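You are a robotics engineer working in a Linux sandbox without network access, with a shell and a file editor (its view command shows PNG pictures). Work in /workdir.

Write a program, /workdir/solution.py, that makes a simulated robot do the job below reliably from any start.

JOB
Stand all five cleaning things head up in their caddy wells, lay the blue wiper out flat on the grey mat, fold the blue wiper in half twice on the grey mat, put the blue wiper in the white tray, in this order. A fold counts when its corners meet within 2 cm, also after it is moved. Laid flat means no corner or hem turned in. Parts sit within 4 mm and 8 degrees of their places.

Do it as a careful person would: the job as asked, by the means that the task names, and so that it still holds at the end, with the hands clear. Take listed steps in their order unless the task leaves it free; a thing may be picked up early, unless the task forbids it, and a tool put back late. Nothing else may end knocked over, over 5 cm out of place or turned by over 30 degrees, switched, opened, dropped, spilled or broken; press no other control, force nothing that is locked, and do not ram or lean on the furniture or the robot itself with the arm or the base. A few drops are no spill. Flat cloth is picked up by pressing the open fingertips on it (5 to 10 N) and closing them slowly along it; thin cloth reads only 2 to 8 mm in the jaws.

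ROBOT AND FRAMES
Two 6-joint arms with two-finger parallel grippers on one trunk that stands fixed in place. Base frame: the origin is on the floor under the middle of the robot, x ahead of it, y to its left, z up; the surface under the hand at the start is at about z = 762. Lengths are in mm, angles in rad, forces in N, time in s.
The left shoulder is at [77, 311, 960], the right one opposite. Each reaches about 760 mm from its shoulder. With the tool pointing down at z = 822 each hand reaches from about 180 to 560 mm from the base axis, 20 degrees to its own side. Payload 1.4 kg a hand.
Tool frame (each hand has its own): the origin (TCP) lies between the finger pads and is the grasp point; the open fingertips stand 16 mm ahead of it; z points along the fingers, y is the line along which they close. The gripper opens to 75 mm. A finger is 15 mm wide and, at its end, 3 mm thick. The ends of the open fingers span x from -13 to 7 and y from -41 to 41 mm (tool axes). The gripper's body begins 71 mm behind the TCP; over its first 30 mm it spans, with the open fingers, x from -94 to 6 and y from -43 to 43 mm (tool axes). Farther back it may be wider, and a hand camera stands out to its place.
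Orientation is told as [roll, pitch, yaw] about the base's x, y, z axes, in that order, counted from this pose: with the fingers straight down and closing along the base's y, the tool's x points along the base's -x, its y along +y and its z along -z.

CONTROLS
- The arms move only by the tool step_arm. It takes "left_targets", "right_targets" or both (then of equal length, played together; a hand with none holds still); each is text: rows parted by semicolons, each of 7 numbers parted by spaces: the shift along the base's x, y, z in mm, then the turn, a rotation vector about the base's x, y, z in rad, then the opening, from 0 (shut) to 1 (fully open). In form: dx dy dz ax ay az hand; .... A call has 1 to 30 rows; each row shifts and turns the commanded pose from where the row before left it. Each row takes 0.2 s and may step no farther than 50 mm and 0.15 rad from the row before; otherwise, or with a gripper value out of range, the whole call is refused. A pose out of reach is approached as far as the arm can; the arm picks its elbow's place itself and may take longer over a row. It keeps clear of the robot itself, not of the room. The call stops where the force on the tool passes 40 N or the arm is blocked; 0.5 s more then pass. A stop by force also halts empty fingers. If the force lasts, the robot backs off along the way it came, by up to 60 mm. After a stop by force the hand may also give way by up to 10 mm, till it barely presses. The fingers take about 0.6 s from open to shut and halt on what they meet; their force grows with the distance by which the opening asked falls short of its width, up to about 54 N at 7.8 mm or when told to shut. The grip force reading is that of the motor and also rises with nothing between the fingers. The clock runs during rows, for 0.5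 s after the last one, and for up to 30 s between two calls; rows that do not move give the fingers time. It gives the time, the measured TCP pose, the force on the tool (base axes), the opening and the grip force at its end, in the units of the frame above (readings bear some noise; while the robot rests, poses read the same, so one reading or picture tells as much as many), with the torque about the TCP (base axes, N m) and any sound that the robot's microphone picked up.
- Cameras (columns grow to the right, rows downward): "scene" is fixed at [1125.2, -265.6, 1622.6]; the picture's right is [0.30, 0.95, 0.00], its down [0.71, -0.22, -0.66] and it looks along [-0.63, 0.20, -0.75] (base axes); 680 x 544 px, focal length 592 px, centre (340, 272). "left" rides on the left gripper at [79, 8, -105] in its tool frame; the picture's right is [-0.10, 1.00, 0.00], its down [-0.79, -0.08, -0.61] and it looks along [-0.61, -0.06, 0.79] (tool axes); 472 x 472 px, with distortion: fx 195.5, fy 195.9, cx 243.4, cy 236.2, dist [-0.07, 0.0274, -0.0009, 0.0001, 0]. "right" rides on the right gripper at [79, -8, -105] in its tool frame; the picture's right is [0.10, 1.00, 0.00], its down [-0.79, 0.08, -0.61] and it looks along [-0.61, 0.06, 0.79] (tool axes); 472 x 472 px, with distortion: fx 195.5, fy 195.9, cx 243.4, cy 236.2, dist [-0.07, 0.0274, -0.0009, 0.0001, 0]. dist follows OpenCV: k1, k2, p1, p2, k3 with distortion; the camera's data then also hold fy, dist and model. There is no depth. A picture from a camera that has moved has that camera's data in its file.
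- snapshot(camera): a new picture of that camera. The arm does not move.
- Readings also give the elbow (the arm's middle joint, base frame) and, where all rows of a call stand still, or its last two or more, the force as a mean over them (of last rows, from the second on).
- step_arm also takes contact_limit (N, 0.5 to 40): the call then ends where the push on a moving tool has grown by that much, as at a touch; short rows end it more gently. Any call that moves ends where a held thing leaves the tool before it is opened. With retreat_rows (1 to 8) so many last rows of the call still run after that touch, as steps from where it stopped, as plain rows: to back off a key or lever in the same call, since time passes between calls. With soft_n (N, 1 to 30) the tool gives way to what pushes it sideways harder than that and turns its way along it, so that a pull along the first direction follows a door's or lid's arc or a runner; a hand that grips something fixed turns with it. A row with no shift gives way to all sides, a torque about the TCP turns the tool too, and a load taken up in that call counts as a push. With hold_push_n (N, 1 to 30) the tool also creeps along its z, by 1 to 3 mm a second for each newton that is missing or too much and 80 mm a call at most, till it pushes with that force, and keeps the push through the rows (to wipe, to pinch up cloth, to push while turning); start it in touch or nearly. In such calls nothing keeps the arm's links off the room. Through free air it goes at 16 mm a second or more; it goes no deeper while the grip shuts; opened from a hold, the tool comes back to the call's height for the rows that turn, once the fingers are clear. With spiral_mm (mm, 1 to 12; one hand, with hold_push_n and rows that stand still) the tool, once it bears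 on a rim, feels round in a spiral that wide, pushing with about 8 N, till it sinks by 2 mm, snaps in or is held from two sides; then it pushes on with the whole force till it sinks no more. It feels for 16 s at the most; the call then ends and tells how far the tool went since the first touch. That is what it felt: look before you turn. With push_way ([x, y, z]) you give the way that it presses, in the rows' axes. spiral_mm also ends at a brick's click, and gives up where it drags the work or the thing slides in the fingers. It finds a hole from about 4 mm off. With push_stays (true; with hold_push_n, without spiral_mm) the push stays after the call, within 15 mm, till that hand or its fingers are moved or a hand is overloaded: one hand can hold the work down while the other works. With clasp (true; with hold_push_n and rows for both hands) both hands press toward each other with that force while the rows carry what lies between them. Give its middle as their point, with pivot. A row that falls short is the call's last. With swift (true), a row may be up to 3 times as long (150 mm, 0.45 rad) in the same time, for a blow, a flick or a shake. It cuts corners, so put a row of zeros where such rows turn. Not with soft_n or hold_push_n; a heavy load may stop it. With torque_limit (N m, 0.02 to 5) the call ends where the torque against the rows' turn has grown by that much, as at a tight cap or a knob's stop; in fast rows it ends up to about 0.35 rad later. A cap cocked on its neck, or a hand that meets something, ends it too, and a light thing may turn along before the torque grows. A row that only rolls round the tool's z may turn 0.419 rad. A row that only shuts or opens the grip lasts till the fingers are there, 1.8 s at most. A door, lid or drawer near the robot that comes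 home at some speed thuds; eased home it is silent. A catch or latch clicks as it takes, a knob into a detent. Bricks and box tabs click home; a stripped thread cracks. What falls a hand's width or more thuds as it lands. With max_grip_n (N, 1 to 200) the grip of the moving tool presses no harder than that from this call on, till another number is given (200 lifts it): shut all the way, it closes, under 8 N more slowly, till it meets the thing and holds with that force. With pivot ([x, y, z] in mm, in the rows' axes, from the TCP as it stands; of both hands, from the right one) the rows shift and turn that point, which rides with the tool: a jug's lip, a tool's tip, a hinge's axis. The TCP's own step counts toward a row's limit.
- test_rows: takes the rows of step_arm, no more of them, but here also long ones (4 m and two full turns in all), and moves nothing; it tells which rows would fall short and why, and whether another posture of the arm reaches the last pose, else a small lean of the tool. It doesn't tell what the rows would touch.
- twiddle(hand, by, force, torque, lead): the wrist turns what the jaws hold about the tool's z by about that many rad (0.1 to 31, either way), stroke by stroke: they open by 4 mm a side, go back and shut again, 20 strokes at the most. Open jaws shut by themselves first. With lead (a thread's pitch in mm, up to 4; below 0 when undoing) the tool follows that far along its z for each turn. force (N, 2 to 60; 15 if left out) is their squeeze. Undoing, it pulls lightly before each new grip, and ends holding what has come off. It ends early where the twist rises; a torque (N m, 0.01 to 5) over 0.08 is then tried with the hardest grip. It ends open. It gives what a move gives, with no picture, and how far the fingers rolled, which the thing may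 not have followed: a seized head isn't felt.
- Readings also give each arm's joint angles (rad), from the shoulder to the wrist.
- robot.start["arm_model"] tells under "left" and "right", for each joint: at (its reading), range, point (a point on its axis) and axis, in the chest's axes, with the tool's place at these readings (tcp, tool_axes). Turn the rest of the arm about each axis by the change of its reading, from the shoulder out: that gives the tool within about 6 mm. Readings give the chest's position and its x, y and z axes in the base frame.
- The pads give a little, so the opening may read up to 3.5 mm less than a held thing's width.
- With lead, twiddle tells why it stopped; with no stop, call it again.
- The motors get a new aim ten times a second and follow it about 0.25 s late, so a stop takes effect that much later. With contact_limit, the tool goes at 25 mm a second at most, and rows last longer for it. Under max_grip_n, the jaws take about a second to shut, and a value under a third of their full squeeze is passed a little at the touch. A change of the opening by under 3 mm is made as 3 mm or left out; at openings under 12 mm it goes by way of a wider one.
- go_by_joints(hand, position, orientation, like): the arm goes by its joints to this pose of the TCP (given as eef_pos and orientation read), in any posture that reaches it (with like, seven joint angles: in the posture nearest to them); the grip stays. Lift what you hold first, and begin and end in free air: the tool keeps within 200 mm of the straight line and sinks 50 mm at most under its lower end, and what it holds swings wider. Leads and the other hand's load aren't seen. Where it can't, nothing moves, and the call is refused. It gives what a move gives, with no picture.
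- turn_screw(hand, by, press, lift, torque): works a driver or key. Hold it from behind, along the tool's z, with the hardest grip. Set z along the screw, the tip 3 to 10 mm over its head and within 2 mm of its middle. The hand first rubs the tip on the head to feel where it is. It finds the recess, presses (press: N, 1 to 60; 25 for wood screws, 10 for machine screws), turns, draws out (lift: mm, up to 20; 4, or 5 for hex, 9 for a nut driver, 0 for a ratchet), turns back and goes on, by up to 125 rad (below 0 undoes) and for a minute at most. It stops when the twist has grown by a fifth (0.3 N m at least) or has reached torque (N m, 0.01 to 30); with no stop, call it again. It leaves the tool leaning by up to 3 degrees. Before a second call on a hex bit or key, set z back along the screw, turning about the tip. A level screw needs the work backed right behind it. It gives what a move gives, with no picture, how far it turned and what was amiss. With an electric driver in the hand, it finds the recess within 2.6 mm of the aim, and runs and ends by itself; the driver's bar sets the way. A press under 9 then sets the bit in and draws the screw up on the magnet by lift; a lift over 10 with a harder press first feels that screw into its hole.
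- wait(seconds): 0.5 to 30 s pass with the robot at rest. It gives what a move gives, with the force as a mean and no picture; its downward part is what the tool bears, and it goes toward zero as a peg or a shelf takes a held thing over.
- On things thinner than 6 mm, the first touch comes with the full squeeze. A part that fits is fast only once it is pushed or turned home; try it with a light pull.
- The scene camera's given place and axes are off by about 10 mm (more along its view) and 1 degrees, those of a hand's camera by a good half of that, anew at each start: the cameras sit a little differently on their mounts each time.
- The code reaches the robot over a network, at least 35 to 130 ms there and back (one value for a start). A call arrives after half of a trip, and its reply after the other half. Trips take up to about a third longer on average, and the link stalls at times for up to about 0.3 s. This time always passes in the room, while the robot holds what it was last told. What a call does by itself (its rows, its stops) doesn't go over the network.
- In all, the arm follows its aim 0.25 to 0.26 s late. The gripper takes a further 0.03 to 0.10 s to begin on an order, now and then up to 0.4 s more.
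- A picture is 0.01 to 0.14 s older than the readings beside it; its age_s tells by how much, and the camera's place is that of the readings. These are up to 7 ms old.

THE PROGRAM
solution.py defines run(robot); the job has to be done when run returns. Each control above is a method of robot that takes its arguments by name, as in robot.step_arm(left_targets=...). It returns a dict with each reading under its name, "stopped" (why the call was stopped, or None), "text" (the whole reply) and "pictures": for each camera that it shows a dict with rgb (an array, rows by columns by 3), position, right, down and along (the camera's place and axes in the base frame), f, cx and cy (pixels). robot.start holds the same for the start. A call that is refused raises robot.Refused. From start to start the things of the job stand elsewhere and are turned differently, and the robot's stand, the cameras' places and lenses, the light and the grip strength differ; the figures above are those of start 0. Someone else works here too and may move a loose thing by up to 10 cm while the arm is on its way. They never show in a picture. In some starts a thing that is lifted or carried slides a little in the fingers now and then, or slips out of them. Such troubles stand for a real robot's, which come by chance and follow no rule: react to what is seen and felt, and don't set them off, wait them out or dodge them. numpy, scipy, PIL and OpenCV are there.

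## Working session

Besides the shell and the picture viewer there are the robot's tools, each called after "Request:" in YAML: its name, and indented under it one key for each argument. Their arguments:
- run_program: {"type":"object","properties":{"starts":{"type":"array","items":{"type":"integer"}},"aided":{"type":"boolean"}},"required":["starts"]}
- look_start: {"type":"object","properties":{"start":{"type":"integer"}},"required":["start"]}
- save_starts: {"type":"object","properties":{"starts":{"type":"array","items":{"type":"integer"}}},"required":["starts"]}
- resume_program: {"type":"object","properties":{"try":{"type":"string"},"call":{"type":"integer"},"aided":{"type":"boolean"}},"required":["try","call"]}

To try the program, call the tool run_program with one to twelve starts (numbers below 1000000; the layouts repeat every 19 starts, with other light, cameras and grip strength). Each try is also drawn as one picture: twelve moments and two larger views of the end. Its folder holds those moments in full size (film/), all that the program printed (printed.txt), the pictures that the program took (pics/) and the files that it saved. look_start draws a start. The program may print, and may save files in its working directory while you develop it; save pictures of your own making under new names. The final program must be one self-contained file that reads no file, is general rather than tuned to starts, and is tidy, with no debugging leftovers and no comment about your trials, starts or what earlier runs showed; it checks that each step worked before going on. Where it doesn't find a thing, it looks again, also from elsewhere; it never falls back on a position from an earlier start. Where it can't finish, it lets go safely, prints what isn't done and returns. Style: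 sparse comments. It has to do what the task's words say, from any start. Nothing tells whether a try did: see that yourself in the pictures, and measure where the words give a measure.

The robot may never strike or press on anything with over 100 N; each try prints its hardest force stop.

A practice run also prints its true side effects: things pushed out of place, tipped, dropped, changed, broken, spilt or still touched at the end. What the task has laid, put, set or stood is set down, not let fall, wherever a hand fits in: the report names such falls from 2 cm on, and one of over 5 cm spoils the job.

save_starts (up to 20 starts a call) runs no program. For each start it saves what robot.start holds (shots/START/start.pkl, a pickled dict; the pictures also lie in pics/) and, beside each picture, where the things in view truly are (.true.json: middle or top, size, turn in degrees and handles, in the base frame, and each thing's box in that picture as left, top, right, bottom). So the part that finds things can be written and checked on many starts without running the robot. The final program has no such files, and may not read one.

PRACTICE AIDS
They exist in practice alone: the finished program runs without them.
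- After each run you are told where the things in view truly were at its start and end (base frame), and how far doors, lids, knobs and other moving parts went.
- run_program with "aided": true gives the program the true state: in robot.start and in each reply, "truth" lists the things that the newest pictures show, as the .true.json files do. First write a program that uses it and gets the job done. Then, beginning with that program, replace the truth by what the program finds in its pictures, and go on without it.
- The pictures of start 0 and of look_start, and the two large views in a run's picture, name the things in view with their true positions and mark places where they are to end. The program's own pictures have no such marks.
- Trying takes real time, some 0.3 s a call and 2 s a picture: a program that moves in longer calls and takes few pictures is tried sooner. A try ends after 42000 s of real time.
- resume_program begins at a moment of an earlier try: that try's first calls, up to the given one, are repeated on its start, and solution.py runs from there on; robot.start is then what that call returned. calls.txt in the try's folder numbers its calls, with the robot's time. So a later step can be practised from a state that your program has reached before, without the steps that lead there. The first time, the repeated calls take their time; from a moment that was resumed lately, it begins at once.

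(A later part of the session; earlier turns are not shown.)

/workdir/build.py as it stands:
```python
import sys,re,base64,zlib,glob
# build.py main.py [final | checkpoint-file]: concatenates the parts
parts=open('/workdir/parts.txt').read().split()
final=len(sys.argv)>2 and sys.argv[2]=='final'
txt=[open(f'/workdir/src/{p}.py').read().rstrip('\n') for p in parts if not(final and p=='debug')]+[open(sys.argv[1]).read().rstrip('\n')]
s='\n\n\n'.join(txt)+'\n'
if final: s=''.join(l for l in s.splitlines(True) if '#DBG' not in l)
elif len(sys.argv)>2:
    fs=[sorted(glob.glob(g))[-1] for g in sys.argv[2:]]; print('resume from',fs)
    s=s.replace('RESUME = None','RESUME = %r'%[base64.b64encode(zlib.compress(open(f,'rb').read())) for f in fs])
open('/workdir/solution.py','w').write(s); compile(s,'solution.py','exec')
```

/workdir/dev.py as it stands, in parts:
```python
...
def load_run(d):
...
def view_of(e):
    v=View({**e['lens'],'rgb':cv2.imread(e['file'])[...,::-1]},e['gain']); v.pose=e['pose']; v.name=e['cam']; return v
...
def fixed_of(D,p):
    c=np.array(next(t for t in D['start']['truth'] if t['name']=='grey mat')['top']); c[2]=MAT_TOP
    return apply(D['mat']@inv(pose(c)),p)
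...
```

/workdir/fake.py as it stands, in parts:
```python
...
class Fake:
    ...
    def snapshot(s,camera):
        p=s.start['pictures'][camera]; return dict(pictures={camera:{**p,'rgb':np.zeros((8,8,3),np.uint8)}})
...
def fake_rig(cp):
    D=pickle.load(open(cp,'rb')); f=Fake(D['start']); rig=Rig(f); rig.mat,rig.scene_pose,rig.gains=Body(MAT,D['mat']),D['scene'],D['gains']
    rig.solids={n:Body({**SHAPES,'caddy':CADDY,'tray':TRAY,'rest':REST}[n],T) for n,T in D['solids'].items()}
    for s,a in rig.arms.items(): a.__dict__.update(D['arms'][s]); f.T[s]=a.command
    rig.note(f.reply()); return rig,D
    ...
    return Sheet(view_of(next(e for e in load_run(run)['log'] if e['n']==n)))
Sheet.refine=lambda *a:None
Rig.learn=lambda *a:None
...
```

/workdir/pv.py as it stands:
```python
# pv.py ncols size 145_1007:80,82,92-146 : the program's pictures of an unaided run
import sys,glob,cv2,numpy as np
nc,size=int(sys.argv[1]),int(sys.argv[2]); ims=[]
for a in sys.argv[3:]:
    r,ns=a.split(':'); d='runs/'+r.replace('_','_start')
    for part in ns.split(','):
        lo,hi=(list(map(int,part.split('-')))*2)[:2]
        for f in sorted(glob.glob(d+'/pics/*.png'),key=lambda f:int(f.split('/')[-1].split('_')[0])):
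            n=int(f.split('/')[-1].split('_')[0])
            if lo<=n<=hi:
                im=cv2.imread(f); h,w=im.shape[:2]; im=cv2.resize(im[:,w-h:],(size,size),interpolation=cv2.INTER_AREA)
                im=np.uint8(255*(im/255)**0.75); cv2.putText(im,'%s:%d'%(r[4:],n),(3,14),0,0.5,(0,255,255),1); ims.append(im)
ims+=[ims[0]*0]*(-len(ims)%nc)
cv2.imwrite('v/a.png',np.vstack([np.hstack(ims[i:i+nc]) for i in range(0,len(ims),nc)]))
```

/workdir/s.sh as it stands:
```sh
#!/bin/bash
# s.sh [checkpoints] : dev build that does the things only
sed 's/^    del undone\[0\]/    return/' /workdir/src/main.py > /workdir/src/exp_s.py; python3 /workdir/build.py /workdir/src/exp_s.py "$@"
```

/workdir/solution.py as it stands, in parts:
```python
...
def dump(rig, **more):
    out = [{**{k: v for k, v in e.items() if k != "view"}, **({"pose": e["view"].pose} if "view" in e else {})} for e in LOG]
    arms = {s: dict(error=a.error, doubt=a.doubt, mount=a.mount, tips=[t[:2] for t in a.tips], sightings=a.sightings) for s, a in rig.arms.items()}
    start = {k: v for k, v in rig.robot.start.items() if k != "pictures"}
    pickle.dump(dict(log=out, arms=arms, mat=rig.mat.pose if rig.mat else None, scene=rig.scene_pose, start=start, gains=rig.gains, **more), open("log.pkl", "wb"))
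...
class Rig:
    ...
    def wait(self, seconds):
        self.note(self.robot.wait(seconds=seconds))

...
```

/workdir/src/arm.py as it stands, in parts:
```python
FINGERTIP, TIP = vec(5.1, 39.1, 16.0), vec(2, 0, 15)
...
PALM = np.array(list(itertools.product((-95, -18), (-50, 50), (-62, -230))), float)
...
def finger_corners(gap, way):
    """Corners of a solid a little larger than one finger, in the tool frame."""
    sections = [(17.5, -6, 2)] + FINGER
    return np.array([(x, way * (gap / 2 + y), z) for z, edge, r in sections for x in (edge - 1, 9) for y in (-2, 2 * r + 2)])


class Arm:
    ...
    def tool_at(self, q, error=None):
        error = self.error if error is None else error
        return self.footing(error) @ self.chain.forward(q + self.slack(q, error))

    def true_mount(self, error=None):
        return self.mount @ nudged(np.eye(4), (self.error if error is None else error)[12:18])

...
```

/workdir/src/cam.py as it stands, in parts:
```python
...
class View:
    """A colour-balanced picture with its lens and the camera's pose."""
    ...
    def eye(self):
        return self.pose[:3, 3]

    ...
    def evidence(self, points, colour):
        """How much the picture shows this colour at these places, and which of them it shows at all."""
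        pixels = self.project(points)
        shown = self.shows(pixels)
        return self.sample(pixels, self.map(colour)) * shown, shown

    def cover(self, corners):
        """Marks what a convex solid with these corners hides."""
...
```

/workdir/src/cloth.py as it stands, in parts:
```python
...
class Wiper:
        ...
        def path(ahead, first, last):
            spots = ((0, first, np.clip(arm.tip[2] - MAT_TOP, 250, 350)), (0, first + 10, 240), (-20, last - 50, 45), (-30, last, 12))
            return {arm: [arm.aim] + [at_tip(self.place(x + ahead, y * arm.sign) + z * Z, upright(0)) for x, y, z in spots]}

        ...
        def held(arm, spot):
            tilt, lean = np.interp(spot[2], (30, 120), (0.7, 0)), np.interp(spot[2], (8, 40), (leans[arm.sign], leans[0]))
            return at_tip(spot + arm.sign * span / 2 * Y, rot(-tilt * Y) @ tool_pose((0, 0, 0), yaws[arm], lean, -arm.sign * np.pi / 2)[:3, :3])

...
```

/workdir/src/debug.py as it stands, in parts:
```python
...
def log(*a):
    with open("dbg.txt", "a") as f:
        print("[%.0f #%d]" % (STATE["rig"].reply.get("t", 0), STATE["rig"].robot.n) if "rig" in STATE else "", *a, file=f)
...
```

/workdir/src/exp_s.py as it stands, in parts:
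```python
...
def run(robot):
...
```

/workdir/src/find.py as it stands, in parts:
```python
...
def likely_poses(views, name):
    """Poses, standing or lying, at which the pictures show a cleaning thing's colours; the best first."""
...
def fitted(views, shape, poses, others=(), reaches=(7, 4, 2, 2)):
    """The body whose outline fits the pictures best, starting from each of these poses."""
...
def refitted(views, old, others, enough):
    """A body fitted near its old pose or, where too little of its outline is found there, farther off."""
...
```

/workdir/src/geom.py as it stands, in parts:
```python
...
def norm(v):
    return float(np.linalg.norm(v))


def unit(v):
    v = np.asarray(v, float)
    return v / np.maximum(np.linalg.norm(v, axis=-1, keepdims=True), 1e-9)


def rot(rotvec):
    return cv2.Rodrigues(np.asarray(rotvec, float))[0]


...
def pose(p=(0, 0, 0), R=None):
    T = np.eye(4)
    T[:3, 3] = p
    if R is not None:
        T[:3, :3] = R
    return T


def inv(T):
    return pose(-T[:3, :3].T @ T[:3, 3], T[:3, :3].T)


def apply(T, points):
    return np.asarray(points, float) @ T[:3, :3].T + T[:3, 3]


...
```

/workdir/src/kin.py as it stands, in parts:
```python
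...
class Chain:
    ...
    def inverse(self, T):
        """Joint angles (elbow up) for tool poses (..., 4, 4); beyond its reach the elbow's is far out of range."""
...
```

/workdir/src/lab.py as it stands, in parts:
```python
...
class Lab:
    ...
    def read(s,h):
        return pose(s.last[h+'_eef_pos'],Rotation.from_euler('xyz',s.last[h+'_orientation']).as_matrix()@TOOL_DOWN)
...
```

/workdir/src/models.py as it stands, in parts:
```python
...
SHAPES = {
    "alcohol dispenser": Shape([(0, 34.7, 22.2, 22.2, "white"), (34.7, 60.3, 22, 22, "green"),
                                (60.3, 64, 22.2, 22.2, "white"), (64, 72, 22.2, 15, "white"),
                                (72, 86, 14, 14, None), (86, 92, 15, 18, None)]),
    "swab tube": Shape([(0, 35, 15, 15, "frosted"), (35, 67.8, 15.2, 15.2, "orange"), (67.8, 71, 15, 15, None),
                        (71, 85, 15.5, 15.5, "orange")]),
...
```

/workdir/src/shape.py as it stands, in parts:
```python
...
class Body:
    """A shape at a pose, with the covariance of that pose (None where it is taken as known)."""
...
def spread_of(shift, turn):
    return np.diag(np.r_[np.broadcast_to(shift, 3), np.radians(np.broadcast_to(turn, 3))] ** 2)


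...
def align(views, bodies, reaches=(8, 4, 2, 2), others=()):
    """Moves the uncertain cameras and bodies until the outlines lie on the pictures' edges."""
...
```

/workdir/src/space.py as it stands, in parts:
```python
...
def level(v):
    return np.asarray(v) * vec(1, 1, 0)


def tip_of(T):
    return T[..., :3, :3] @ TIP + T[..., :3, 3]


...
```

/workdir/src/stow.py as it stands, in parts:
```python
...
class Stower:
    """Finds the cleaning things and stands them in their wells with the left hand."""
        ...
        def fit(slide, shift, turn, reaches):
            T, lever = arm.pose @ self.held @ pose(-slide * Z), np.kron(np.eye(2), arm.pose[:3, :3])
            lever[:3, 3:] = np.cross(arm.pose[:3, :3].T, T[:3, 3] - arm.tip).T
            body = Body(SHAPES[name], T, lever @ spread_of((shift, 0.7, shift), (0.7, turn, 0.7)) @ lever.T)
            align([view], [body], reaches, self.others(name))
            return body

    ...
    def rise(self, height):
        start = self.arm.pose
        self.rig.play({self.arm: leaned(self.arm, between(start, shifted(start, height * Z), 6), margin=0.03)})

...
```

```bash
cd /workdir && cat > ua.py <<'E'
# unaided pictures with the calibration of an aided run on the same start
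exec(open('dev.py').read())
exec(open('fake.py').read().split("Sheet.refine=")[0].split("\n",1)[1])
def ua_rig(start,cal='146'): return fake_rig(sorted(glob.glob('runs/%s_start%d/cp_*found.pkl'%(cal,start)))[0])[0]
def ua_view(rig,run,n,gap=20):
    f=glob.glob('runs/%s/pics/%03d_*.png'%(run.replace('_','_start'),n))[0]; cam=f.split('_')[-1][:-4]
    v=View({**json.load(open(f[:-3]+'json')),'rgb':cv2.imread(f)[...,::-1]},rig.gains[cam]); v.name=cam
    if cam=='scene': v.pose=rig.scene_pose; return v
    a=rig.arms[cam]; v.tool=a.tool_at(a.chain.inverse(v.told@inv(a.mount))); v.pose=v.tool@a.true_mount()
    for c in (PALM,finger_corners(gap,-1),finger_corners(gap,1)): v.cover(apply(v.tool,c))
    return v
E
cat > t_41.py <<'E'
exec(open('ua.py').read())
rig=ua_rig(1007); sh=SHAPES['flux pen']
for ns in ((107,109,111,113,114),(116,),(118,)):
    vs=[ua_view(rig,'145_1007',n,75 if n<115 else 28) for n in ns]
    b=fitted(vs,sh,likely_poses(vs,'flux pen')); print(ns,b.pose[:3,3],b.pose[:3,2],b.share,b.found,b.support, (inv(vs[0].tool)@b.pose)[:3,[3,2]].T.ravel())
    if len(ns)>1: first=b
for ns in ((116,),(116,118)):
    vs=[ua_view(rig,'145_1007',n,28) for n in ns]; b=refitted(vs,first,[],0.5); print('refit',b.pose[:3,3],b.share,b.found,b.support)
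for st,r,n,name in ((1007,'147',130,'pen'),(1006,'148',154,'brush')):
    rig=ua_rig(st); v=ua_view(rig,'145_%d'%st,n); M=pickle.load(open('runs/%s_start%d/moment.pkl'%(r,st),'rb'))
    t=next(t for t in M[0]['truth'] if name in t['name']); print(name,t['centre'],t['tilt'],'tool',v.tool[:3,3],'foot in tool',apply(inv(v.tool),np.array(t['centre'])-t['size'][2]/2*Z),v.tool[2,:3])
sh=SHAPES['board brush']
for ns in ((129,131,133,135,136),(138,140)):
    vs=[ua_view(rig,'145_1006',n,75 if n<137 else 23) for n in ns]
    b=fitted(vs,sh,[T@pose(R=rot(a*Z)) for T in likely_poses(vs,'board brush') for a in np.arange(0,3,.5)]); print(ns,b.pose[:3,3],b.pose[:3,2],b.share,b.found,b.support, (inv(vs[-1 if len(ns)<3 else 0].tool)@b.pose)[:3,[3,2]].T.ravel())
for n in (140,150,152,154): print(n,ua_view(rig,'145_1006',n).tool[:3,[3,2]].T.ravel())
E
python3 t_41.py
```

```text
(107, 109, 111, 113, 114) [370.12 -34.49 768.96] [0.5  0.87 0.  ] 0.8954295099622421 167.83712723452334 0.9008191264261597 [-402.31 -288.1   262.11    0.37    0.93   -0.04]
(116,) [369.03 -31.41 777.52] [0.5  0.87 0.  ] 0.9006269362880325 63.93284610644976 0.6745725851557882 [ 13.43  -0.96 165.45  -0.89   0.    -0.45]
(118,) [375.61 -20.53 767.68] [0.5  0.87 0.01] 0.7848407810399292 81.76003369765284 0.7892307692307692 [40.24  0.42 81.59 -0.89  0.   -0.45]
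refit [368.21 -33.17 768.84] 0.9780760749247658 67.42224132452506 0.6362219577473529
refit [368.28 -33.22 769.03] 0.7248763239798673 127.98502793084583 0.6441742835417269
pen [415.0, 205.0, 806.0] 0 tool [377.41 436.51 910.2 ] foot in tool [ 240.71  -39.89 -134.29] [-0.88  0.   -0.47]
brush [649.0, 142.0, 925.0] 1 tool [655.61 142.88 926.22] foot in tool [55.42 -0.39 35.96] [-0.78  0.   -0.63]
(129, 131, 133, 135, 136) [417.03 -48.   760.23] [-0.  0.  1.] 0.9795152295838712 170.70045085881986 0.7617459955540083 [-440.78 -270.22  261.98   -0.1     0.04   -0.99]
(138, 140) [416.07 -45.26 759.75] [0. 0. 1.] 0.7537204550691511 171.6613269137752 0.726282603252582 [122.52   0.13 101.75  -0.79  -0.    -0.62]
140 [412.38 -45.06 918.97   0.78   0.06  -0.62]
150 [651.96 141.28 906.67   0.77   0.09  -0.63]
152 [650.17 142.38 916.19   0.76   0.1   -0.64]
154 [655.61 142.88 926.22   0.78   0.08  -0.63]
```

```bash
cd /workdir && cat > probe.py <<'E'
import pickle
def run(robot):
    out = [robot.snapshot(camera=c) for c in ("left", "scene")] + [robot.wait(seconds=0.5)]
    pickle.dump(out, open("moment.pkl", "wb"))
    raise SystemError("probe only")
E
cp probe.py solution.py; sed -n 99,107p runs/145_start1007/calls.txt | tr '\n' ';'
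```

```text
99 153.6 s snapshot;100 154.9 s step_arm;101 156.1 s step_arm;102 157.1 s step_arm;103 157.9 s step_arm;104 159.6 s step_arm;105 161.4 s step_arm;106 166.5 s step_arm;107 166.6 s snapshot;
```

Request:
resume_program:
  try: "145_start1007"
  call: 105
  aided: true

```text
start 1007: the program crashed; ended at 163 s after 3 calls; force stops 0; side effects: ck pen is still touched; picture: runs/149_start1007/film.png
truly, at the start (base frame, mm): cleaning caddy middle [390.0, 441.0, 778.0], turned -166.0 degrees; alcohol dispenser middle [415.0, 205.0, 806.0], turned 11.0 degrees; swab tube middle [405.0, 326.0, 803.0], turned 45.0 degrees; flux pen middle [266.0, 281.0, 767.0], turned 1.0 degrees; board brush middle [335.0, 279.0, 776.0], turned 3.0 degrees; cleaning gel bottle middle [536.0, 252.0, 804.0], turned 68.0 degrees; blue wiper middle [355.0, -339.0, 783.0], its own corners [[290.0, -286.0, 769.0], [348.0, -405.0, 761.0], [368.0, -409.0, 761.0], [383.0, -223.0, 763.0]], 27% lying open; grey mat top [455.0, -50.0, 762.0], turned -90.0 degrees; wiper tray top [600.0, -375.0, 764.0], turned -90.0 degrees; white tray middle [600.0, -375.0, 772.0], turned -90.0 degrees
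truly, at the end (base frame, mm): cleaning caddy middle [390.0, 441.0, 778.0], turned -166.0 degrees; alcohol dispenser middle [415.0, 205.0, 806.0], turned 11.0 degrees; swab tube middle [405.0, 326.0, 803.0], turned 45.0 degrees; flux pen middle [420.0, 56.0, 835.0], turned 149.0 degrees; board brush middle [335.0, 279.0, 776.0], turned 3.0 degrees; cleaning gel bottle middle [536.0, 252.0, 804.0], turned 68.0 degrees; blue wiper middle [355.0, -339.0, 783.0], its own corners [[290.0, -286.0, 769.0], [348.0, -405.0, 761.0], [368.0, -409.0, 761.0], [383.0, -223.0, 763.0]], 27% lying open; grey mat top [455.0, -50.0, 762.0], turned -90.0 degrees; wiper tray top [600.0, -375.0, 764.0], turned -90.0 degrees; white tray middle [600.0, -375.0, 772.0], turned -90.0 degrees
Traceback (most recent call last):
  File "solution.py", line 5, in run
    raise SystemError("probe only")
SystemError: probe only
```

```bash
cd /workdir && ./s.sh; ls runs/149_start1007/pics | grep png; python3 - <<'E'
import pickle
for r in ('149','147'):
    M=pickle.load(open('runs/%s_start1007/moment.pkl'%r,'rb'))
    t=next(t for t in M[0]['truth'] if 'flux' in t['name']); print(t['centre'],t['tilt'],t['yaw'],M[2]['left_eef_pos'],M[2]['left_orientation'],M[2]['left_finger_gap'],M[2]['left_finger_force'])
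E
python3 pv.py 4 380 149_1007:1-999 145_1007:128; grep -h "sight0" runs/1[1-4]*/dbg.txt | python3 -c "
import sys,re,numpy as np
for l in sys.stdin:
    m=re.findall(r'\[([^\]]*)\]',l)[1:]; v=[np.array(x.split(),float) for x in m]
    if max(np.linalg.norm(x) for x in v)>8: print(l.strip()[:140])
"
```

```text
128_left.png
129_scene.png
[420.0, 56.0, 835.0] 90 149.0 [404.1, 31.1, 848.8] [-0.033, 0.492, 0.993] 14.0 30.5
[378.0, 439.0, 936.0] 1 119.0 [374.7, 429.6, 907.2] [0.03, -1.066, 1.516] 14.0 30.5
[302 #176] sight0 pen s0.00 f0 u0.00 [ -5.7   5.7 -75.3] tilt 0/2 [-0. -0. -0.]
[303 #178] sight0 pen s0.00 f0 u0.00 [ -4.5   6.2 -75.1] tilt 1/1 [0. 0. 0.]
[167 #100] sight0 tub s0.62 f54 u0.00 [ 4.  -7.3 -1.3] tilt 9/1 [1.7 0.1 2.3]
[168 #102] sight0 tub s0.56 f46 u0.00 [ 3.2 -8.   0.2] tilt 1/9 [-0.4 -0.2  0.4]
[278 #143] sight0 bru s0.34 f38 u0.00 [  8.   -2.4 -50.8] tilt 8/8 [-0.3  0.1  0.3]
[285 #148] sight0 bru s0.37 f41 u0.00 [26.9 46.3 -1.6] tilt 90/91 [-0.1  0.1  0.2]
[286 #150] sight0 bru s0.37 f41 u0.00 [26.8 47.  -1. ] tilt 89/91 [-0.1 -0.   0.1]
[700 #369] sight0 bru s0.38 f5 u0.00 [8.5 3.6 1.1] tilt 1/2 [ 0.   0.2 -0. ]
[852 #446] sight0 bru s0.30 f10 u0.00 [ 7.9  4.3 -0.8] tilt 1/1 [ 0.   0.2 -0. ]
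[958 #486] sight0 bru s0.31 f10 u0.00 [10.   2.  -0.4] tilt 1/1 [ 0.   0.2 -0. ]
[982 #496] sight0 bru s0.23 f8 u0.00 [ 9.7  5.3 -0.6] tilt 2/1 [-0. -0.  0.]
[1016 #509] sight0 bru s0.90 f42 u0.00 [5.9 1.2 1.5] tilt 5/1 [ 9.3 -1.4 -4.6]
[260 #150] sight0 pen s0.80 f39 u0.00 [-3.9 -2.2  6.9] tilt 90/90 [0.1 0.7 1.3]
[203 #121] sight0 bot s0.92 f56 u0.00 [-7.9  3.3  2.1] tilt 1/1 [ 1.3 -0.2  0.7] due 60
[168 #98] sight0 bru s0.26 f26 u0.00 [-18.1 -16.7  -2.9] tilt 1/39 [-0.8 -1.6  1. ] due 101
[177 #103] sight0 bru s0.15 f15 u0.00 [ 3.4  2.9 26.2] tilt 91/51 [ 0.9 -0.2  0. ] due 101
[179 #105] sight0 bru s0.42 f39 u0.00 [ 5.4  3.1 11. ] tilt 64/53 [-15.1   3.5  39.5] due 94
[180 #107] sight0 bru s0.88 f65 u0.00 [-1.6 -1.   3.4] tilt 76/78 [-19.8  -2.3  16.7] due 74
[246 #146] sight0 bru s0.74 f75 u0.00 [-4.7  5.5  5.6] tilt 2/1 [-1.7  0.1  1.6] due 102
[247 #148] sight0 bru s0.66 f67 u0.00 [-4.4  7.4  5.9] tilt 1/0 [-0.  -0.   0.2] due 102
[261 #156] sight0 bru s0.66 f67 u0.00 [-4.1  7.   5.9] tilt 1/0 [ 0. -0. -0.] due 102
[346 #211] sight0 pen s0.90 f73 u0.00 [-2.9  6.7  2. ] tilt 7/5 [-5.3 -0.5  8.9] due 81
[348 #213] sight0 pen s0.94 f74 u0.00 [-3.2  7.5  2.1] tilt 0/1 [-0.1 -0.2  0. ] due 79
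[382 #234] sight0 tub s0.84 f66 u0.00 [-8.2 -4.6  3.9] tilt 0/1 [ 0.1 -0.2  0.1] due 78
[339 #201] sight0 bru s0.55 f46 u0.00 [  1.3   1.6 -13.9] tilt 1/1 [12.9  0.1  4.7] due 85
[340 #203] sight0 bru s0.41 f35 u0.00 [  1.2   1.4 -12.2] tilt 0/0 [-0.4 -0.   0.1] due 85
[220 #129] sight0 bru s0.45 f33 u0.00 [ -5.    1.  -17.7] tilt 6/0 [19.5 -0.6  1.3] due 73
[221 #131] sight0 bru s0.27 f20 u0.00 [ -2.9   1.3 -18. ] tilt 2/5 [-0.1  0.  -0.2] due 73
[240 #141] sight0 bru s0.39 f28 u0.00 [ -4.7   1.1 -18. ] tilt 4/6 [ 3.3  0.4 -4.3] due 73
[242 #143] sight0 bru s0.31 f22 u0.00 [ -4.4   1.  -18.1] tilt 1/8 [ 0.1 -0.3 -0.1] due 73
[366 #209] sight0 tub s0.77 f56 u0.00 [ 0.7 -4.1 -4.3] tilt 5/0 [-5.1  0.1 -8.5] due 73
[384 #219] sight0 tub s0.80 f58 u0.00 [ 2.  -2.1 -3.1] tilt 1/6 [-8.   0.  -8.9] due 73
[400 #229] sight0 tub s0.79 f60 u0.00 [ 2.1 -3.3 -3.3] tilt 1/7 [-8.3  0.  -9.3] due 75
[419 #239] sight0 tub s0.80 f60 u0.00 [ 1.9 -3.1 -2.5] tilt 1/7 [-8.4  0.  -9.8] due 74
[436 #249] sight0 tub s0.83 f61 u0.00 [ 4.7 -5.2 -5.5] tilt 2/10 [-9.5 -0.1 -6. ] due 73
[438 #251] sight0 tub s0.84 f61 u0.00 [ 3.7 -5.1 -5.8] tilt 1/10 [-0.  0. -0.] due 72
[452 #259] sight0 tub s0.84 f62 u0.00 [ 3.9 -5.2 -5.1] tilt 1/9 [-7.4 -0.1 -9. ] due 74
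[468 #269] sight0 tub s0.85 f62 u0.00 [ 3.5 -5.6 -4.6] tilt 1/10 [-7.4 -0.1 -8.5] due 73
[469 #271] sight0 tub s0.84 f61 u0.00 [ 3.9 -5.5 -5.1] tilt 1/10 [ 0.  0. -0.] due 73
[484 #279] sight0 tub s0.86 f65 u0.00 [ 3.1 -3.8 -3.8] tilt 2/8 [ -4.6  -0.1 -13.2] due 75
[503 #292] sight0 tub s0.76 f38 u0.00 [-1.3 -3.8 -3.3] tilt 0/6 [ -7.8   0.1 -10. ] due 49
[601 #358] sight0 dis s0.70 f45 u0.00 [-3.6 -1.4  1. ] tilt 0/1 [-4.4 -0.1 -9.1] due 64
[628 #376] sight0 dis s0.76 f50 u0.00 [-3.1  0.5  0.6] tilt 1/2 [-4.6 -0.  -9. ] due 65
[643 #386] sight0 dis s0.77 f49 u0.00 [-3.6 -2.2  0.7] tilt 0/1 [-4.3 -0.  -8. ] due 64
[738 #449] sight0 pen s0.61 f42 u0.00 [ -2.4  -1.3 -13.5] tilt 1/2 [ 0.  -0.1 -0. ] due 69
[754 #457] sight0 pen s0.91 f53 u0.00 [-2.  -2.3 -1.9] tilt 6/2 [-12.4   0.   -0.2] due 58
[772 #467] sight0 pen s0.59 f39 u0.00 [ -1.   -2.  -13.6] tilt 1/3 [ 0.2 -0.  -0.2] due 66
[788 #475] sight0 pen s0.57 f38 u0.00 [ -1.8  -1.3 -13. ] tilt 1/3 [ 0.2  0.  -0.2] due 67
[804 #483] sight0 pen s0.57 f38 u0.00 [ -0.4  -1.6 -13.6] tilt 1/2 [ 0.1  0.1 -0.2] due 67
[820 #491] sight0 pen s0.59 f39 u0.00 [ -1.4  -1.5 -12.8] tilt 1/3 [ 0.1 -0.1 -0.2] due 67
[837 #499] sight0 pen s0.62 f41 u0.00 [ -1.5  -2.2 -12.4] tilt 1/3 [ 0.2 -0.  -0.2] due 67
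[853 #507] sight0 pen s0.61 f41 u0.00 [ -0.9   0.6 -13.6] tilt 1/3 [ 0.2  0.1 -0.2] due 67
[873 #518] sight0 pen s0.65 f43 u0.00 [ -0.8   0.4 -11.1] tilt 1/3 [-0.   0.2  0.1] due 67
[874 #520] sight0 pen s0.65 f43 u0.00 [ -0.3  -0.3 -13.7] tilt 0/3 [-0.1  0.1  0.2] due 67
[936 #560] sight0 tub s0.79 f61 u0.00 [ 5.1 -6.1 -6.2] tilt 7/6 [-4.3  0.5 -4.9] due 78
[938 #562] sight0 tub s0.70 f57 u0.00 [ 6.1 -4.1 -6.2] tilt 1/13 [-0.5  0.   0.3] due 81
[951 #570] sight0 tub s0.64 f52 u0.00 [ 5.2 -5.6 -6.2] tilt 1/12 [-6.3  0.  -6.4] due 81
[953 #572] sight0 tub s0.76 f62 u0.00 [ 5.5 -6.7 -6.9] tilt 1/12 [-0.5 -0.   0.6] due 82
[966 #580] sight0 tub s0.82 f65 u0.00 [ 5.9 -7.2 -8. ] tilt 3/10 [-4.4 -0.  -7.3] due 80
[968 #582] sight0 tub s0.74 f59 u0.00 [ 6.7 -4.2 -5.5] tilt 1/12 [0.1 0.  0.1] due 79
[982 #590] sight0 tub s0.58 f47 u0.00 [ 11.2 -11.4  -9.4] tilt 2/19 [-2.9  1.3 -0.5] due 81
[996 #598] sight0 tub s0.51 f38 u0.00 [ 16.5 -11.4 -11.3] tilt 2/17 [-2.5  0.8 -0.9] due 75
[1288 #784] sight0 dis s0.74 f84 u0.00 [-2.6  1.9  2.1] tilt 4/4 [25.1 -3.5 18.1] due 113
[178 #98] sight0 tub s0.70 f52 u0.00 [ 7.6 -0.1 -7.2] tilt 12/1 [5.  0.1 2.7] due 74
[180 #100] sight0 tub s0.67 f47 u0.00 [10.8  0.7 -4.7] tilt 1/12 [-0.5 -0.1  0.5] due 70
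[124 #77] sight0 bot s0.62 f53 u0.00 [-2.2  2.8  4.1] tilt 1/2 [ 6.3 -0.   8.5] due 86
[269 #159] sight0 pen s0.75 f38 u0.00 [1.3 2.1 8.8] tilt 89/91 [0.8 0.2 1.3] due 51
[316 #191] sight0 pen s0.14 f12 u0.00 [ -4.4   3.  -56.8] tilt 1/2 [-0.1 -0.   0.2] due 83
[317 #193] sight0 pen s0.07 f6 u0.00 [ -4.7   1.7 -56.1] tilt 0/0 [ 0.  -0.3 -0. ] due 83
[324 #198] sight0 pen s0.16 f13 u0.00 [-32.7 -48.    0.9] tilt 90/90 [-0.2 -0.   0.1] due 83
[325 #200] sight0 pen s0.13 f11 u0.00 [-31.8 -47.6   0.2] tilt 90/90 [0.  0.1 0.4] due 83
[412 #255] sight0 pen s0.90 f42 u0.00 [-4.5  1.  -2.4] tilt 9/2 [-5.4 -0.4  6.2] due 46
[709 #474] sight0 bru s0.52 f37 u0.00 [-4.   4.2  6.1] tilt 2/1 [ 0.1 -0.1  0.3] due 71
[710 #476] sight0 bru s0.52 f37 u0.00 [-2.9  5.9  6.9] tilt 0/1 [-0.  -0.   0.3] due 71
[257 #150] sight0 pen s0.73 f38 u0.00 [-4.2 -1.6 10.2] tilt 90/91 [-0.1 -0.   1. ] due 52
[258 #152] sight0 pen s0.73 f38 u0.00 [-3.1 -1.1  9.9] tilt 90/92 [-0.2  0.   0.9] due 52
[170 #106] sight0 tub s0.74 f53 u0.00 [ 6.6  3.6 -7.1] tilt 10/1 [ 2.8 -0.5  4.9] due 71
[171 #108] sight0 tub s0.71 f51 u0.00 [ 8.2  4.8 -4.3] tilt 2/9 [ 0.3 -0.2 -0.2] due 73
[263 #154] sight0 pen s0.76 f39 u0.00 [-3.9 -1.8  6.8] tilt 90/90 [-0.2  0.5  1.2] due 51
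[322 #198] sight0 bru s0.90 f82 u0.00 [-5.7  6.3  2.6] tilt 1/1 [ 0.  -1.4 -0. ] due 91
[337 #208] sight0 bru s0.90 f83 u0.00 [-5.4  5.7  3.3] tilt 1/1 [ 0.1  0.3 -0.1] due 92
[351 #216] sight0 bru s0.86 f79 u0.00 [-5.2  5.2  3.3] tilt 1/1 [-0.1  0.2  0.2] due 92
[200 #121] sight0 bot s0.86 f61 u0.00 [-7.2  3.4 -0.9] tilt 0/0 [1.6 0.2 3.8] due 71
[129 #77] sight0 pen s0.91 f75 u0.00 [-0.5 -1.3  0.4] tilt 9/6 [-8.3  0.4 15.8] due 82
```

View /workdir/v/a.png

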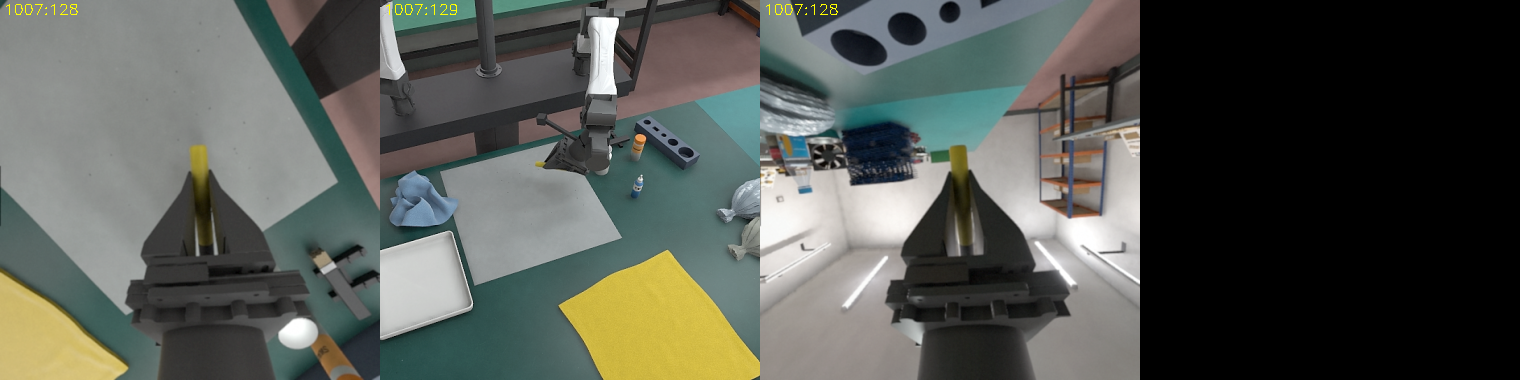

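```bash
cd /workdir
grep -n "def covered_view" -A8 dev.py; cat > t_42.py <<'E'
# in_hand offline: python3 t_42.py part nparts [mode]
exec(open('ua.py').read())
import re,types,time
cv2.setNumThreads(1)
def cases():
    out=[]
    for d in sorted(sum([glob.glob('runs/%s_*'%r) for r in '136 137 138 139 142 144 146'.split()],[])):
        if not os.path.exists(d+'/log.pkl'): continue
        D=load_run(d); txt=open(d+'/dbg.txt').read(); last=None
        for e in D['log']:
            names=[n for n in e.get('bodies',{}) if n in SHAPES]
            if e['tag']=='sight' and e['cam']=='left' and names and 'file' in e:
                name=names[0]; T=e['bodies'][name]; t=next((t for t in e['truth'] if name in t['name']),None)
                if not t: continue
                err=apply(T,t['size'][2]/2*Z)-fixed_of(D,np.array(t['centre']))
                others={n:x['bodies'][n] for x in D['log'] if x['n']<=e['n'] for n in x.get('bodies',{}) if n=='caddy'}
                c=dict(run=d[5:8]+'_'+d.split('start')[1],e={k:e[k] for k in ('n','file','lens','gain','pose','cam','tools','gaps')},name=name,T=T,err=err,others=others)
                if last and last['name']==name and e['n']-last['e']['n']<4: c['before']=last['e']
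                out.append(c); last=c
    return out
if not os.path.exists('/tmp/sights.pkl'): pickle.dump(cases(),open('/tmp/sights.pkl','wb'))
C=[c for c in pickle.load(open('/tmp/sights.pkl','rb')) if norm(c['err'])<8]
def vw(e):
    v=view_of(e); g=e['gaps']['left']
    for k in (PALM,finger_corners(g,-1),finger_corners(g,1)): v.cover(apply(e['tools']['left'],k))
    return v
def stower(tool,held):
    s=Stower.__new__(Stower); s.arm=types.SimpleNamespace(pose=tool,tip=tip_of(tool)); s.solids={}; s.held=held; return s
def displaced(c,slide,swing):
    tool=c['e']['tools']['left']; held=inv(tool)@c['T']
    return pose(TIP,rot(swing*Y))@pose(-TIP)@held@pose(slide*Z)
E
cat > t_43.py <<'E'
exec(open('t_42.py').read())
from collections import Counter
print(Counter(c['name'] for c in C), sum('before' in c for c in C))
# colour likeness along the visible axis at the true pose
for name in SHAPES:
    sh=SHAPES[name]; P=[]
    hs=np.arange(3,sh.length,5.0)
    for c in [c for c in C if c['name']==name][::2]:
        v=vw(c['e']); T=c['T']; row=[]
        for h in hs:
            s=next((s for s in sh.sections if s[0]<=h<s[1]))
            m=apply(T,h*Z); ax=T[:3,2]; front=np.cross(unit(np.cross(ax,v.eye-m)),ax); r=s[2] if sh.round else np.abs(front@T[:3,:2])@s[2]
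            if not s[4]: row.append(np.nan); continue
            f,shown=v.evidence((m+r*front)[None],s[4]); row.append(f[0] if shown[0] else np.nan)
        P.append(row)
    P=np.array(P); n=(~np.isnan(P)).sum(0); print(name,len(P)); print(' '.join('%d:%d/%d'%(h,b,k) for h,b,k in zip(hs,(P<0.3).sum(0),n) if k))
E
time python3 t_43.py
```

```text
73:def covered_view(D,e):
74-    v=view_of(e)
75-    if e['cam'] in SIDES:
76-        for c in (PALM,finger_corners(e['gaps'][e['cam']],-1),finger_corners(e['gaps'][e['cam']],1)): v.cover(apply(e['tools'][e['cam']],c))
77-    return v
78-def true_body(D,T,name):
79-    t=T[{'caddy':'cleaning caddy'}.get(name,name)]; P=truth_pose(t); P[:3,3]=fixed_of(D,P[:3,3]); P[:3,:3]=D['mat'][:3,:3]@P[:3,:3]; return P
80-def _on_level(self, pixels, z):
81-    rays = self.rays(pixels)
Counter({'flux pen': 162, 'board brush': 158, 'gel bottle': 108, 'alcohol dispenser': 107, 'swab tube': 105}) 292
alcohol dispenser 54
3:2/54 8:1/54 13:0/54 18:0/54 23:0/54 28:0/54 33:0/54 38:0/54 43:2/54 48:27/54 53:0/54 58:0/54 63:0/54 68:0/54
swab tube 53
3:0/53 8:0/53 13:0/53 18:0/53 23:0/53 28:0/53 33:0/53 38:0/53 43:0/53 48:0/53 53:0/53 58:0/53 63:0/53 73:2/53 78:2/53 83:7/53
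flux pen 81
3:3/80 8:1/80 13:1/81 18:1/81 23:1/81 28:0/81 33:0/81 38:0/81 43:2/81 48:12/81 53:19/81 58:24/81 63:25/81 68:26/79 73:28/79 78:30/77 83:58/77 88:73/76 93:12/73 98:10/72 103:3/67 108:3/66 113:0/67 118:12/66
board brush 79
3:1/79 8:0/79 13:0/79 18:0/79 23:0/79 28:0/79 33:0/79 38:0/79 43:0/79 48:0/79 53:0/79 58:0/79 63:0/79 68:0/79 73:1/79 78:0/79 83:4/79 88:5/79 93:7/79 113:72/78 118:72/78 123:73/79
gel bottle 54
3:1/54 8:1/54 13:1/54 18:1/54 23:1/54 28:1/54 33:6/54 38:0/54 43:0/54 48:0/54 53:1/54 58:13/54 63:20/54 68:10/54 73:15/54
real	0m9.427s
user	0m7.867s
sys	0m1.487s
```

```bash
cd /workdir && cat > t_44.py <<'E'
exec(open('t_42.py').read())
part=int(sys.argv[1]); rng=np.random.default_rng(part); out=[]
def cands(s,views,name):
    arm,shape=s.arm,SHAPES[name]
    def fit(slide, shift, turn, reaches):
        T, lever = arm.pose @ s.held @ pose(-slide * Z), np.kron(np.eye(2), arm.pose[:3, :3])
        lever[:3, 3:] = np.cross(arm.pose[:3, :3].T, T[:3, 3] - arm.tip).T
        body = Body(shape, T, lever @ spread_of((shift, 0.7, shift), (0.7, turn, 0.7)) @ lever.T)
        align(views, [body], reaches, [])
        return body
    def filled(body,hs):
        _,_,half,_,colour=shape.sections[0]
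        front=np.min(half)*unit(level(apply(inv(body.pose),views[0].eye)))
        f,shown=views[0].evidence(apply(body.pose,np.outer(hs,Z)+front),colour); return (f+~shown).mean()
    h=apply(inv(s.held),TIP)[2]
    bs=[(0,-1,fit(0,1.2,1.5,(5,3,2,2)))]+[(sl,first,fit(sl,5,12,(24,16,10,6,3,2)[first:])) for sl in range(-72,73,9) if 5<h+sl<shape.length for first in (0,3)]
    return [(sl,first,b.found,b.due,filled(b,np.arange(3,31,2.)),*b.pose[:3,3],*b.pose[:3,2]) for sl,first,b in bs]
t0=time.time()
for c in C[part::2]:
    v=vw(c['e']); tool=c['e']['tools']['left']; h=apply(inv(c['T'])@tool,TIP)[2]; L=SHAPES[c['name']].length; thin=L>100
    for k in range(3 if thin else 2):
        slide=0 if not k else rng.uniform(max(h-100,-60),min(h-25,60)) if thin else rng.uniform(-8,25)
        if k==2: slide=-rng.uniform(10,60)
        swing=rng.normal(0,0.1) if k and rng.random()<0.5 else 0
        s=stower(tool,displaced(c,slide+rng.normal(0,1),swing))
        out.append((c['run'],c['e']['n'],c['name'],slide,swing,c['T'],np.array(cands(s,[v],c['name']))))
pickle.dump(out,open('/tmp/r44_%d.pkl'%part,'wb')); print(len(out),time.time()-t0)
E
export OMP_NUM_THREADS=1 OPENBLAS_NUM_THREADS=1; python3 t_44.py 0 & python3 t_44.py 1; wait
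cat > t_45.py <<'E'
import pickle,numpy as np,itertools
R=sum([pickle.load(open('/tmp/r44_%d.pkl'%k,'rb')) for k in (0,1)],[])
def old(c):
    if c[0,2]/c[0,3]>0.72: return 0
    f=np.where((c[:,0]>=0)&(c[:,0]<50)&(c[:,1]>=0),c[:,2],0); k=f.argmax()
    return k if c[k,2]/c[k,3]>0.36 and c[k,2]>1.25*c[0,2]+3 else 0
def new(lam,w,gain,skip,firsts=(0,3)):
    def f(c):
        if c[0,2]/c[0,3]*c[0,4]>skip: return 0
        s=c[:,2]-lam*c[:,3]+w*c[:,4]; s[1:]-=gain+1000*~np.isin(c[1:,1],firsts); return s.argmax()
    return f
def ev(f,show=False):
    o=[]
    for name in ('pen','brush','tube','bottle','dispenser'):
        rs=[r for r in R if r[2].endswith(name)]
        E=np.array([(r[3]!=0,np.linalg.norm(r[6][f(r[6]),5:8]-r[5][:3,3]),r[6][f(r[6]),5:8]@r[5][:3,2]-r[5][:3,3]@r[5][:3,2]) for r in rs]); m=E[:,0]>0
        o.append('%s %d/%d %d,%d,low%d/%d'%(name[:3],(E[~m,1]>6).sum(),(~m).sum(),(E[m,1]>6).sum(),(E[m,1]>14).sum(),(E[m,2]<-12).sum(),m.sum()))
    return ' | '.join(o)
if __name__=='__main__':
    print('old',ev(old))
    for p in itertools.product((0,0.3,0.5),(30,60),(7,12),(0.72,0.85)): print(p,ev(new(*p)))
E
python3 t_45.py
```

```text
800 213.95981740951538
800 214.0120062828064
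old pen 0/162 260,221,low210/324 | bru 3/158 230,183,low184/316 | tub 0/105 3,0,low0/105 | bot 0/108 1,0,low0/108 | dis 0/107 3,1,low1/107
(0, 30, 7, 0.72) pen 5/162 72,20,low0/324 | bru 6/158 64,25,low17/316 | tub 1/105 3,0,low0/105 | bot 0/108 0,0,low0/108 | dis 0/107 4,2,low2/107
(0, 30, 7, 0.85) pen 5/162 45,0,low0/324 | bru 7/158 47,20,low17/316 | tub 1/105 3,0,low0/105 | bot 0/108 0,0,low0/108 | dis 0/107 4,2,low2/107
(0, 30, 12, 0.72) pen 4/162 72,20,low0/324 | bru 2/158 68,29,low21/316 | tub 1/105 3,0,low0/105 | bot 0/108 2,0,low0/108 | dis 0/107 4,2,low2/107
(0, 30, 12, 0.85) pen 4/162 45,0,low0/324 | bru 2/158 52,24,low21/316 | tub 1/105 3,0,low0/105 | bot 0/108 2,0,low0/108 | dis 0/107 4,2,low2/107
(0, 60, 7, 0.72) pen 5/162 74,20,low0/324 | bru 5/158 56,15,low7/316 | tub 1/105 2,0,low0/105 | bot 1/108 1,1,low0/108 | dis 0/107 3,1,low1/107
(0, 60, 7, 0.85) pen 5/162 47,0,low0/324 | bru 5/158 38,10,low7/316 | tub 1/105 2,0,low0/105 | bot 1/108 1,1,low0/108 | dis 0/107 3,1,low1/107
(0, 60, 12, 0.72) pen 5/162 75,21,low0/324 | bru 3/158 59,18,low10/316 | tub 1/105 2,0,low0/105 | bot 0/108 2,1,low0/108 | dis 0/107 3,1,low1/107
(0, 60, 12, 0.85) pen 5/162 48,1,low0/324 | bru 3/158 44,13,low10/316 | tub 1/105 2,0,low0/105 | bot 0/108 2,1,low0/108 | dis 0/107 3,1,low1/107
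(0.3, 30, 7, 0.72) pen 5/162 73,20,low0/324 | bru 4/158 54,13,low1/316 | tub 1/105 3,0,low0/105 | bot 0/108 1,0,low0/108 | dis 0/107 2,0,low0/107
(0.3, 30, 7, 0.85) pen 5/162 46,0,low0/324 | bru 4/158 35,8,low1/316 | tub 1/105 3,0,low0/105 | bot 0/108 1,0,low0/108 | dis 0/107 2,0,low0/107
(0.3, 30, 12, 0.72) pen 4/162 74,21,low0/324 | bru 2/158 55,15,low4/316 | tub 0/105 3,0,low0/105 | bot 0/108 2,0,low0/108 | dis 0/107 2,0,low0/107
(0.3, 30, 12, 0.85) pen 4/162 48,1,low0/324 | bru 2/158 40,10,low4/316 | tub 0/105 3,0,low0/105 | bot 0/108 2,0,low0/108 | dis 0/107 2,0,low0/107
(0.3, 60, 7, 0.72) pen 5/162 75,23,low0/324 | bru 5/158 54,12,low0/316 | tub 1/105 2,0,low0/105 | bot 0/108 1,1,low0/108 | dis 0/107 2,0,low0/107
(0.3, 60, 7, 0.85) pen 5/162 48,3,low0/324 | bru 5/158 35,7,low0/316 | tub 1/105 2,0,low0/105 | bot 0/108 1,1,low0/108 | dis 0/107 2,0,low0/107
(0.3, 60, 12, 0.72) pen 5/162 75,23,low0/324 | bru 3/158 53,11,low0/316 | tub 0/105 2,0,low0/105 | bot 0/108 1,0,low0/108 | dis 0/107 2,0,low0/107
(0.3, 60, 12, 0.85) pen 5/162 49,3,low0/324 | bru 3/158 38,6,low0/316 | tub 0/105 2,0,low0/105 | bot 0/108 1,0,low0/108 | dis 0/107 2,0,low0/107
(0.5, 30, 7, 0.72) pen 5/162 73,21,low0/324 | bru 7/158 58,14,low0/316 | tub 1/105 3,0,low0/105 | bot 0/108 1,0,low0/108 | dis 0/107 2,0,low0/107
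(0.5, 30, 7, 0.85) pen 5/162 46,1,low0/324 | bru 7/158 40,9,low0/316 | tub 1/105 3,0,low0/105 | bot 0/108 1,0,low0/108 | dis 0/107 2,0,low0/107
(0.5, 30, 12, 0.72) pen 4/162 75,23,low2/324 | bru 2/158 61,17,low1/316 | tub 0/105 3,0,low0/105 | bot 0/108 2,0,low0/108 | dis 0/107 2,0,low0/107
(0.5, 30, 12, 0.85) pen 4/162 49,3,low2/324 | bru 2/158 46,12,low1/316 | tub 0/105 3,0,low0/105 | bot 0/108 2,0,low0/108 | dis 0/107 2,0,low0/107
(0.5, 60, 7, 0.72) pen 6/162 75,25,low1/324 | bru 7/158 57,13,low0/316 | tub 1/105 4,0,low0/105 | bot 0/108 1,0,low0/108 | dis 0/107 2,0,low0/107
(0.5, 60, 7, 0.85) pen 6/162 48,5,low1/324 | bru 7/158 39,8,low0/316 | tub 1/105 4,0,low0/105 | bot 0/108 1,0,low0/108 | dis 0/107 2,0,low0/107
(0.5, 60, 12, 0.72) pen 5/162 76,26,low3/324 | bru 3/158 59,16,low0/316 | tub 0/105 4,0,low0/105 | bot 0/108 1,0,low0/108 | dis 0/107 2,0,low0/107
(0.5, 60, 12, 0.85) pen 5/162 50,6,low3/324 | bru 3/158 44,11,low0/316 | tub 0/105 4,0,low0/105 | bot 0/108 1,0,low0/108 | dis 0/107 2,0,low0/107
```

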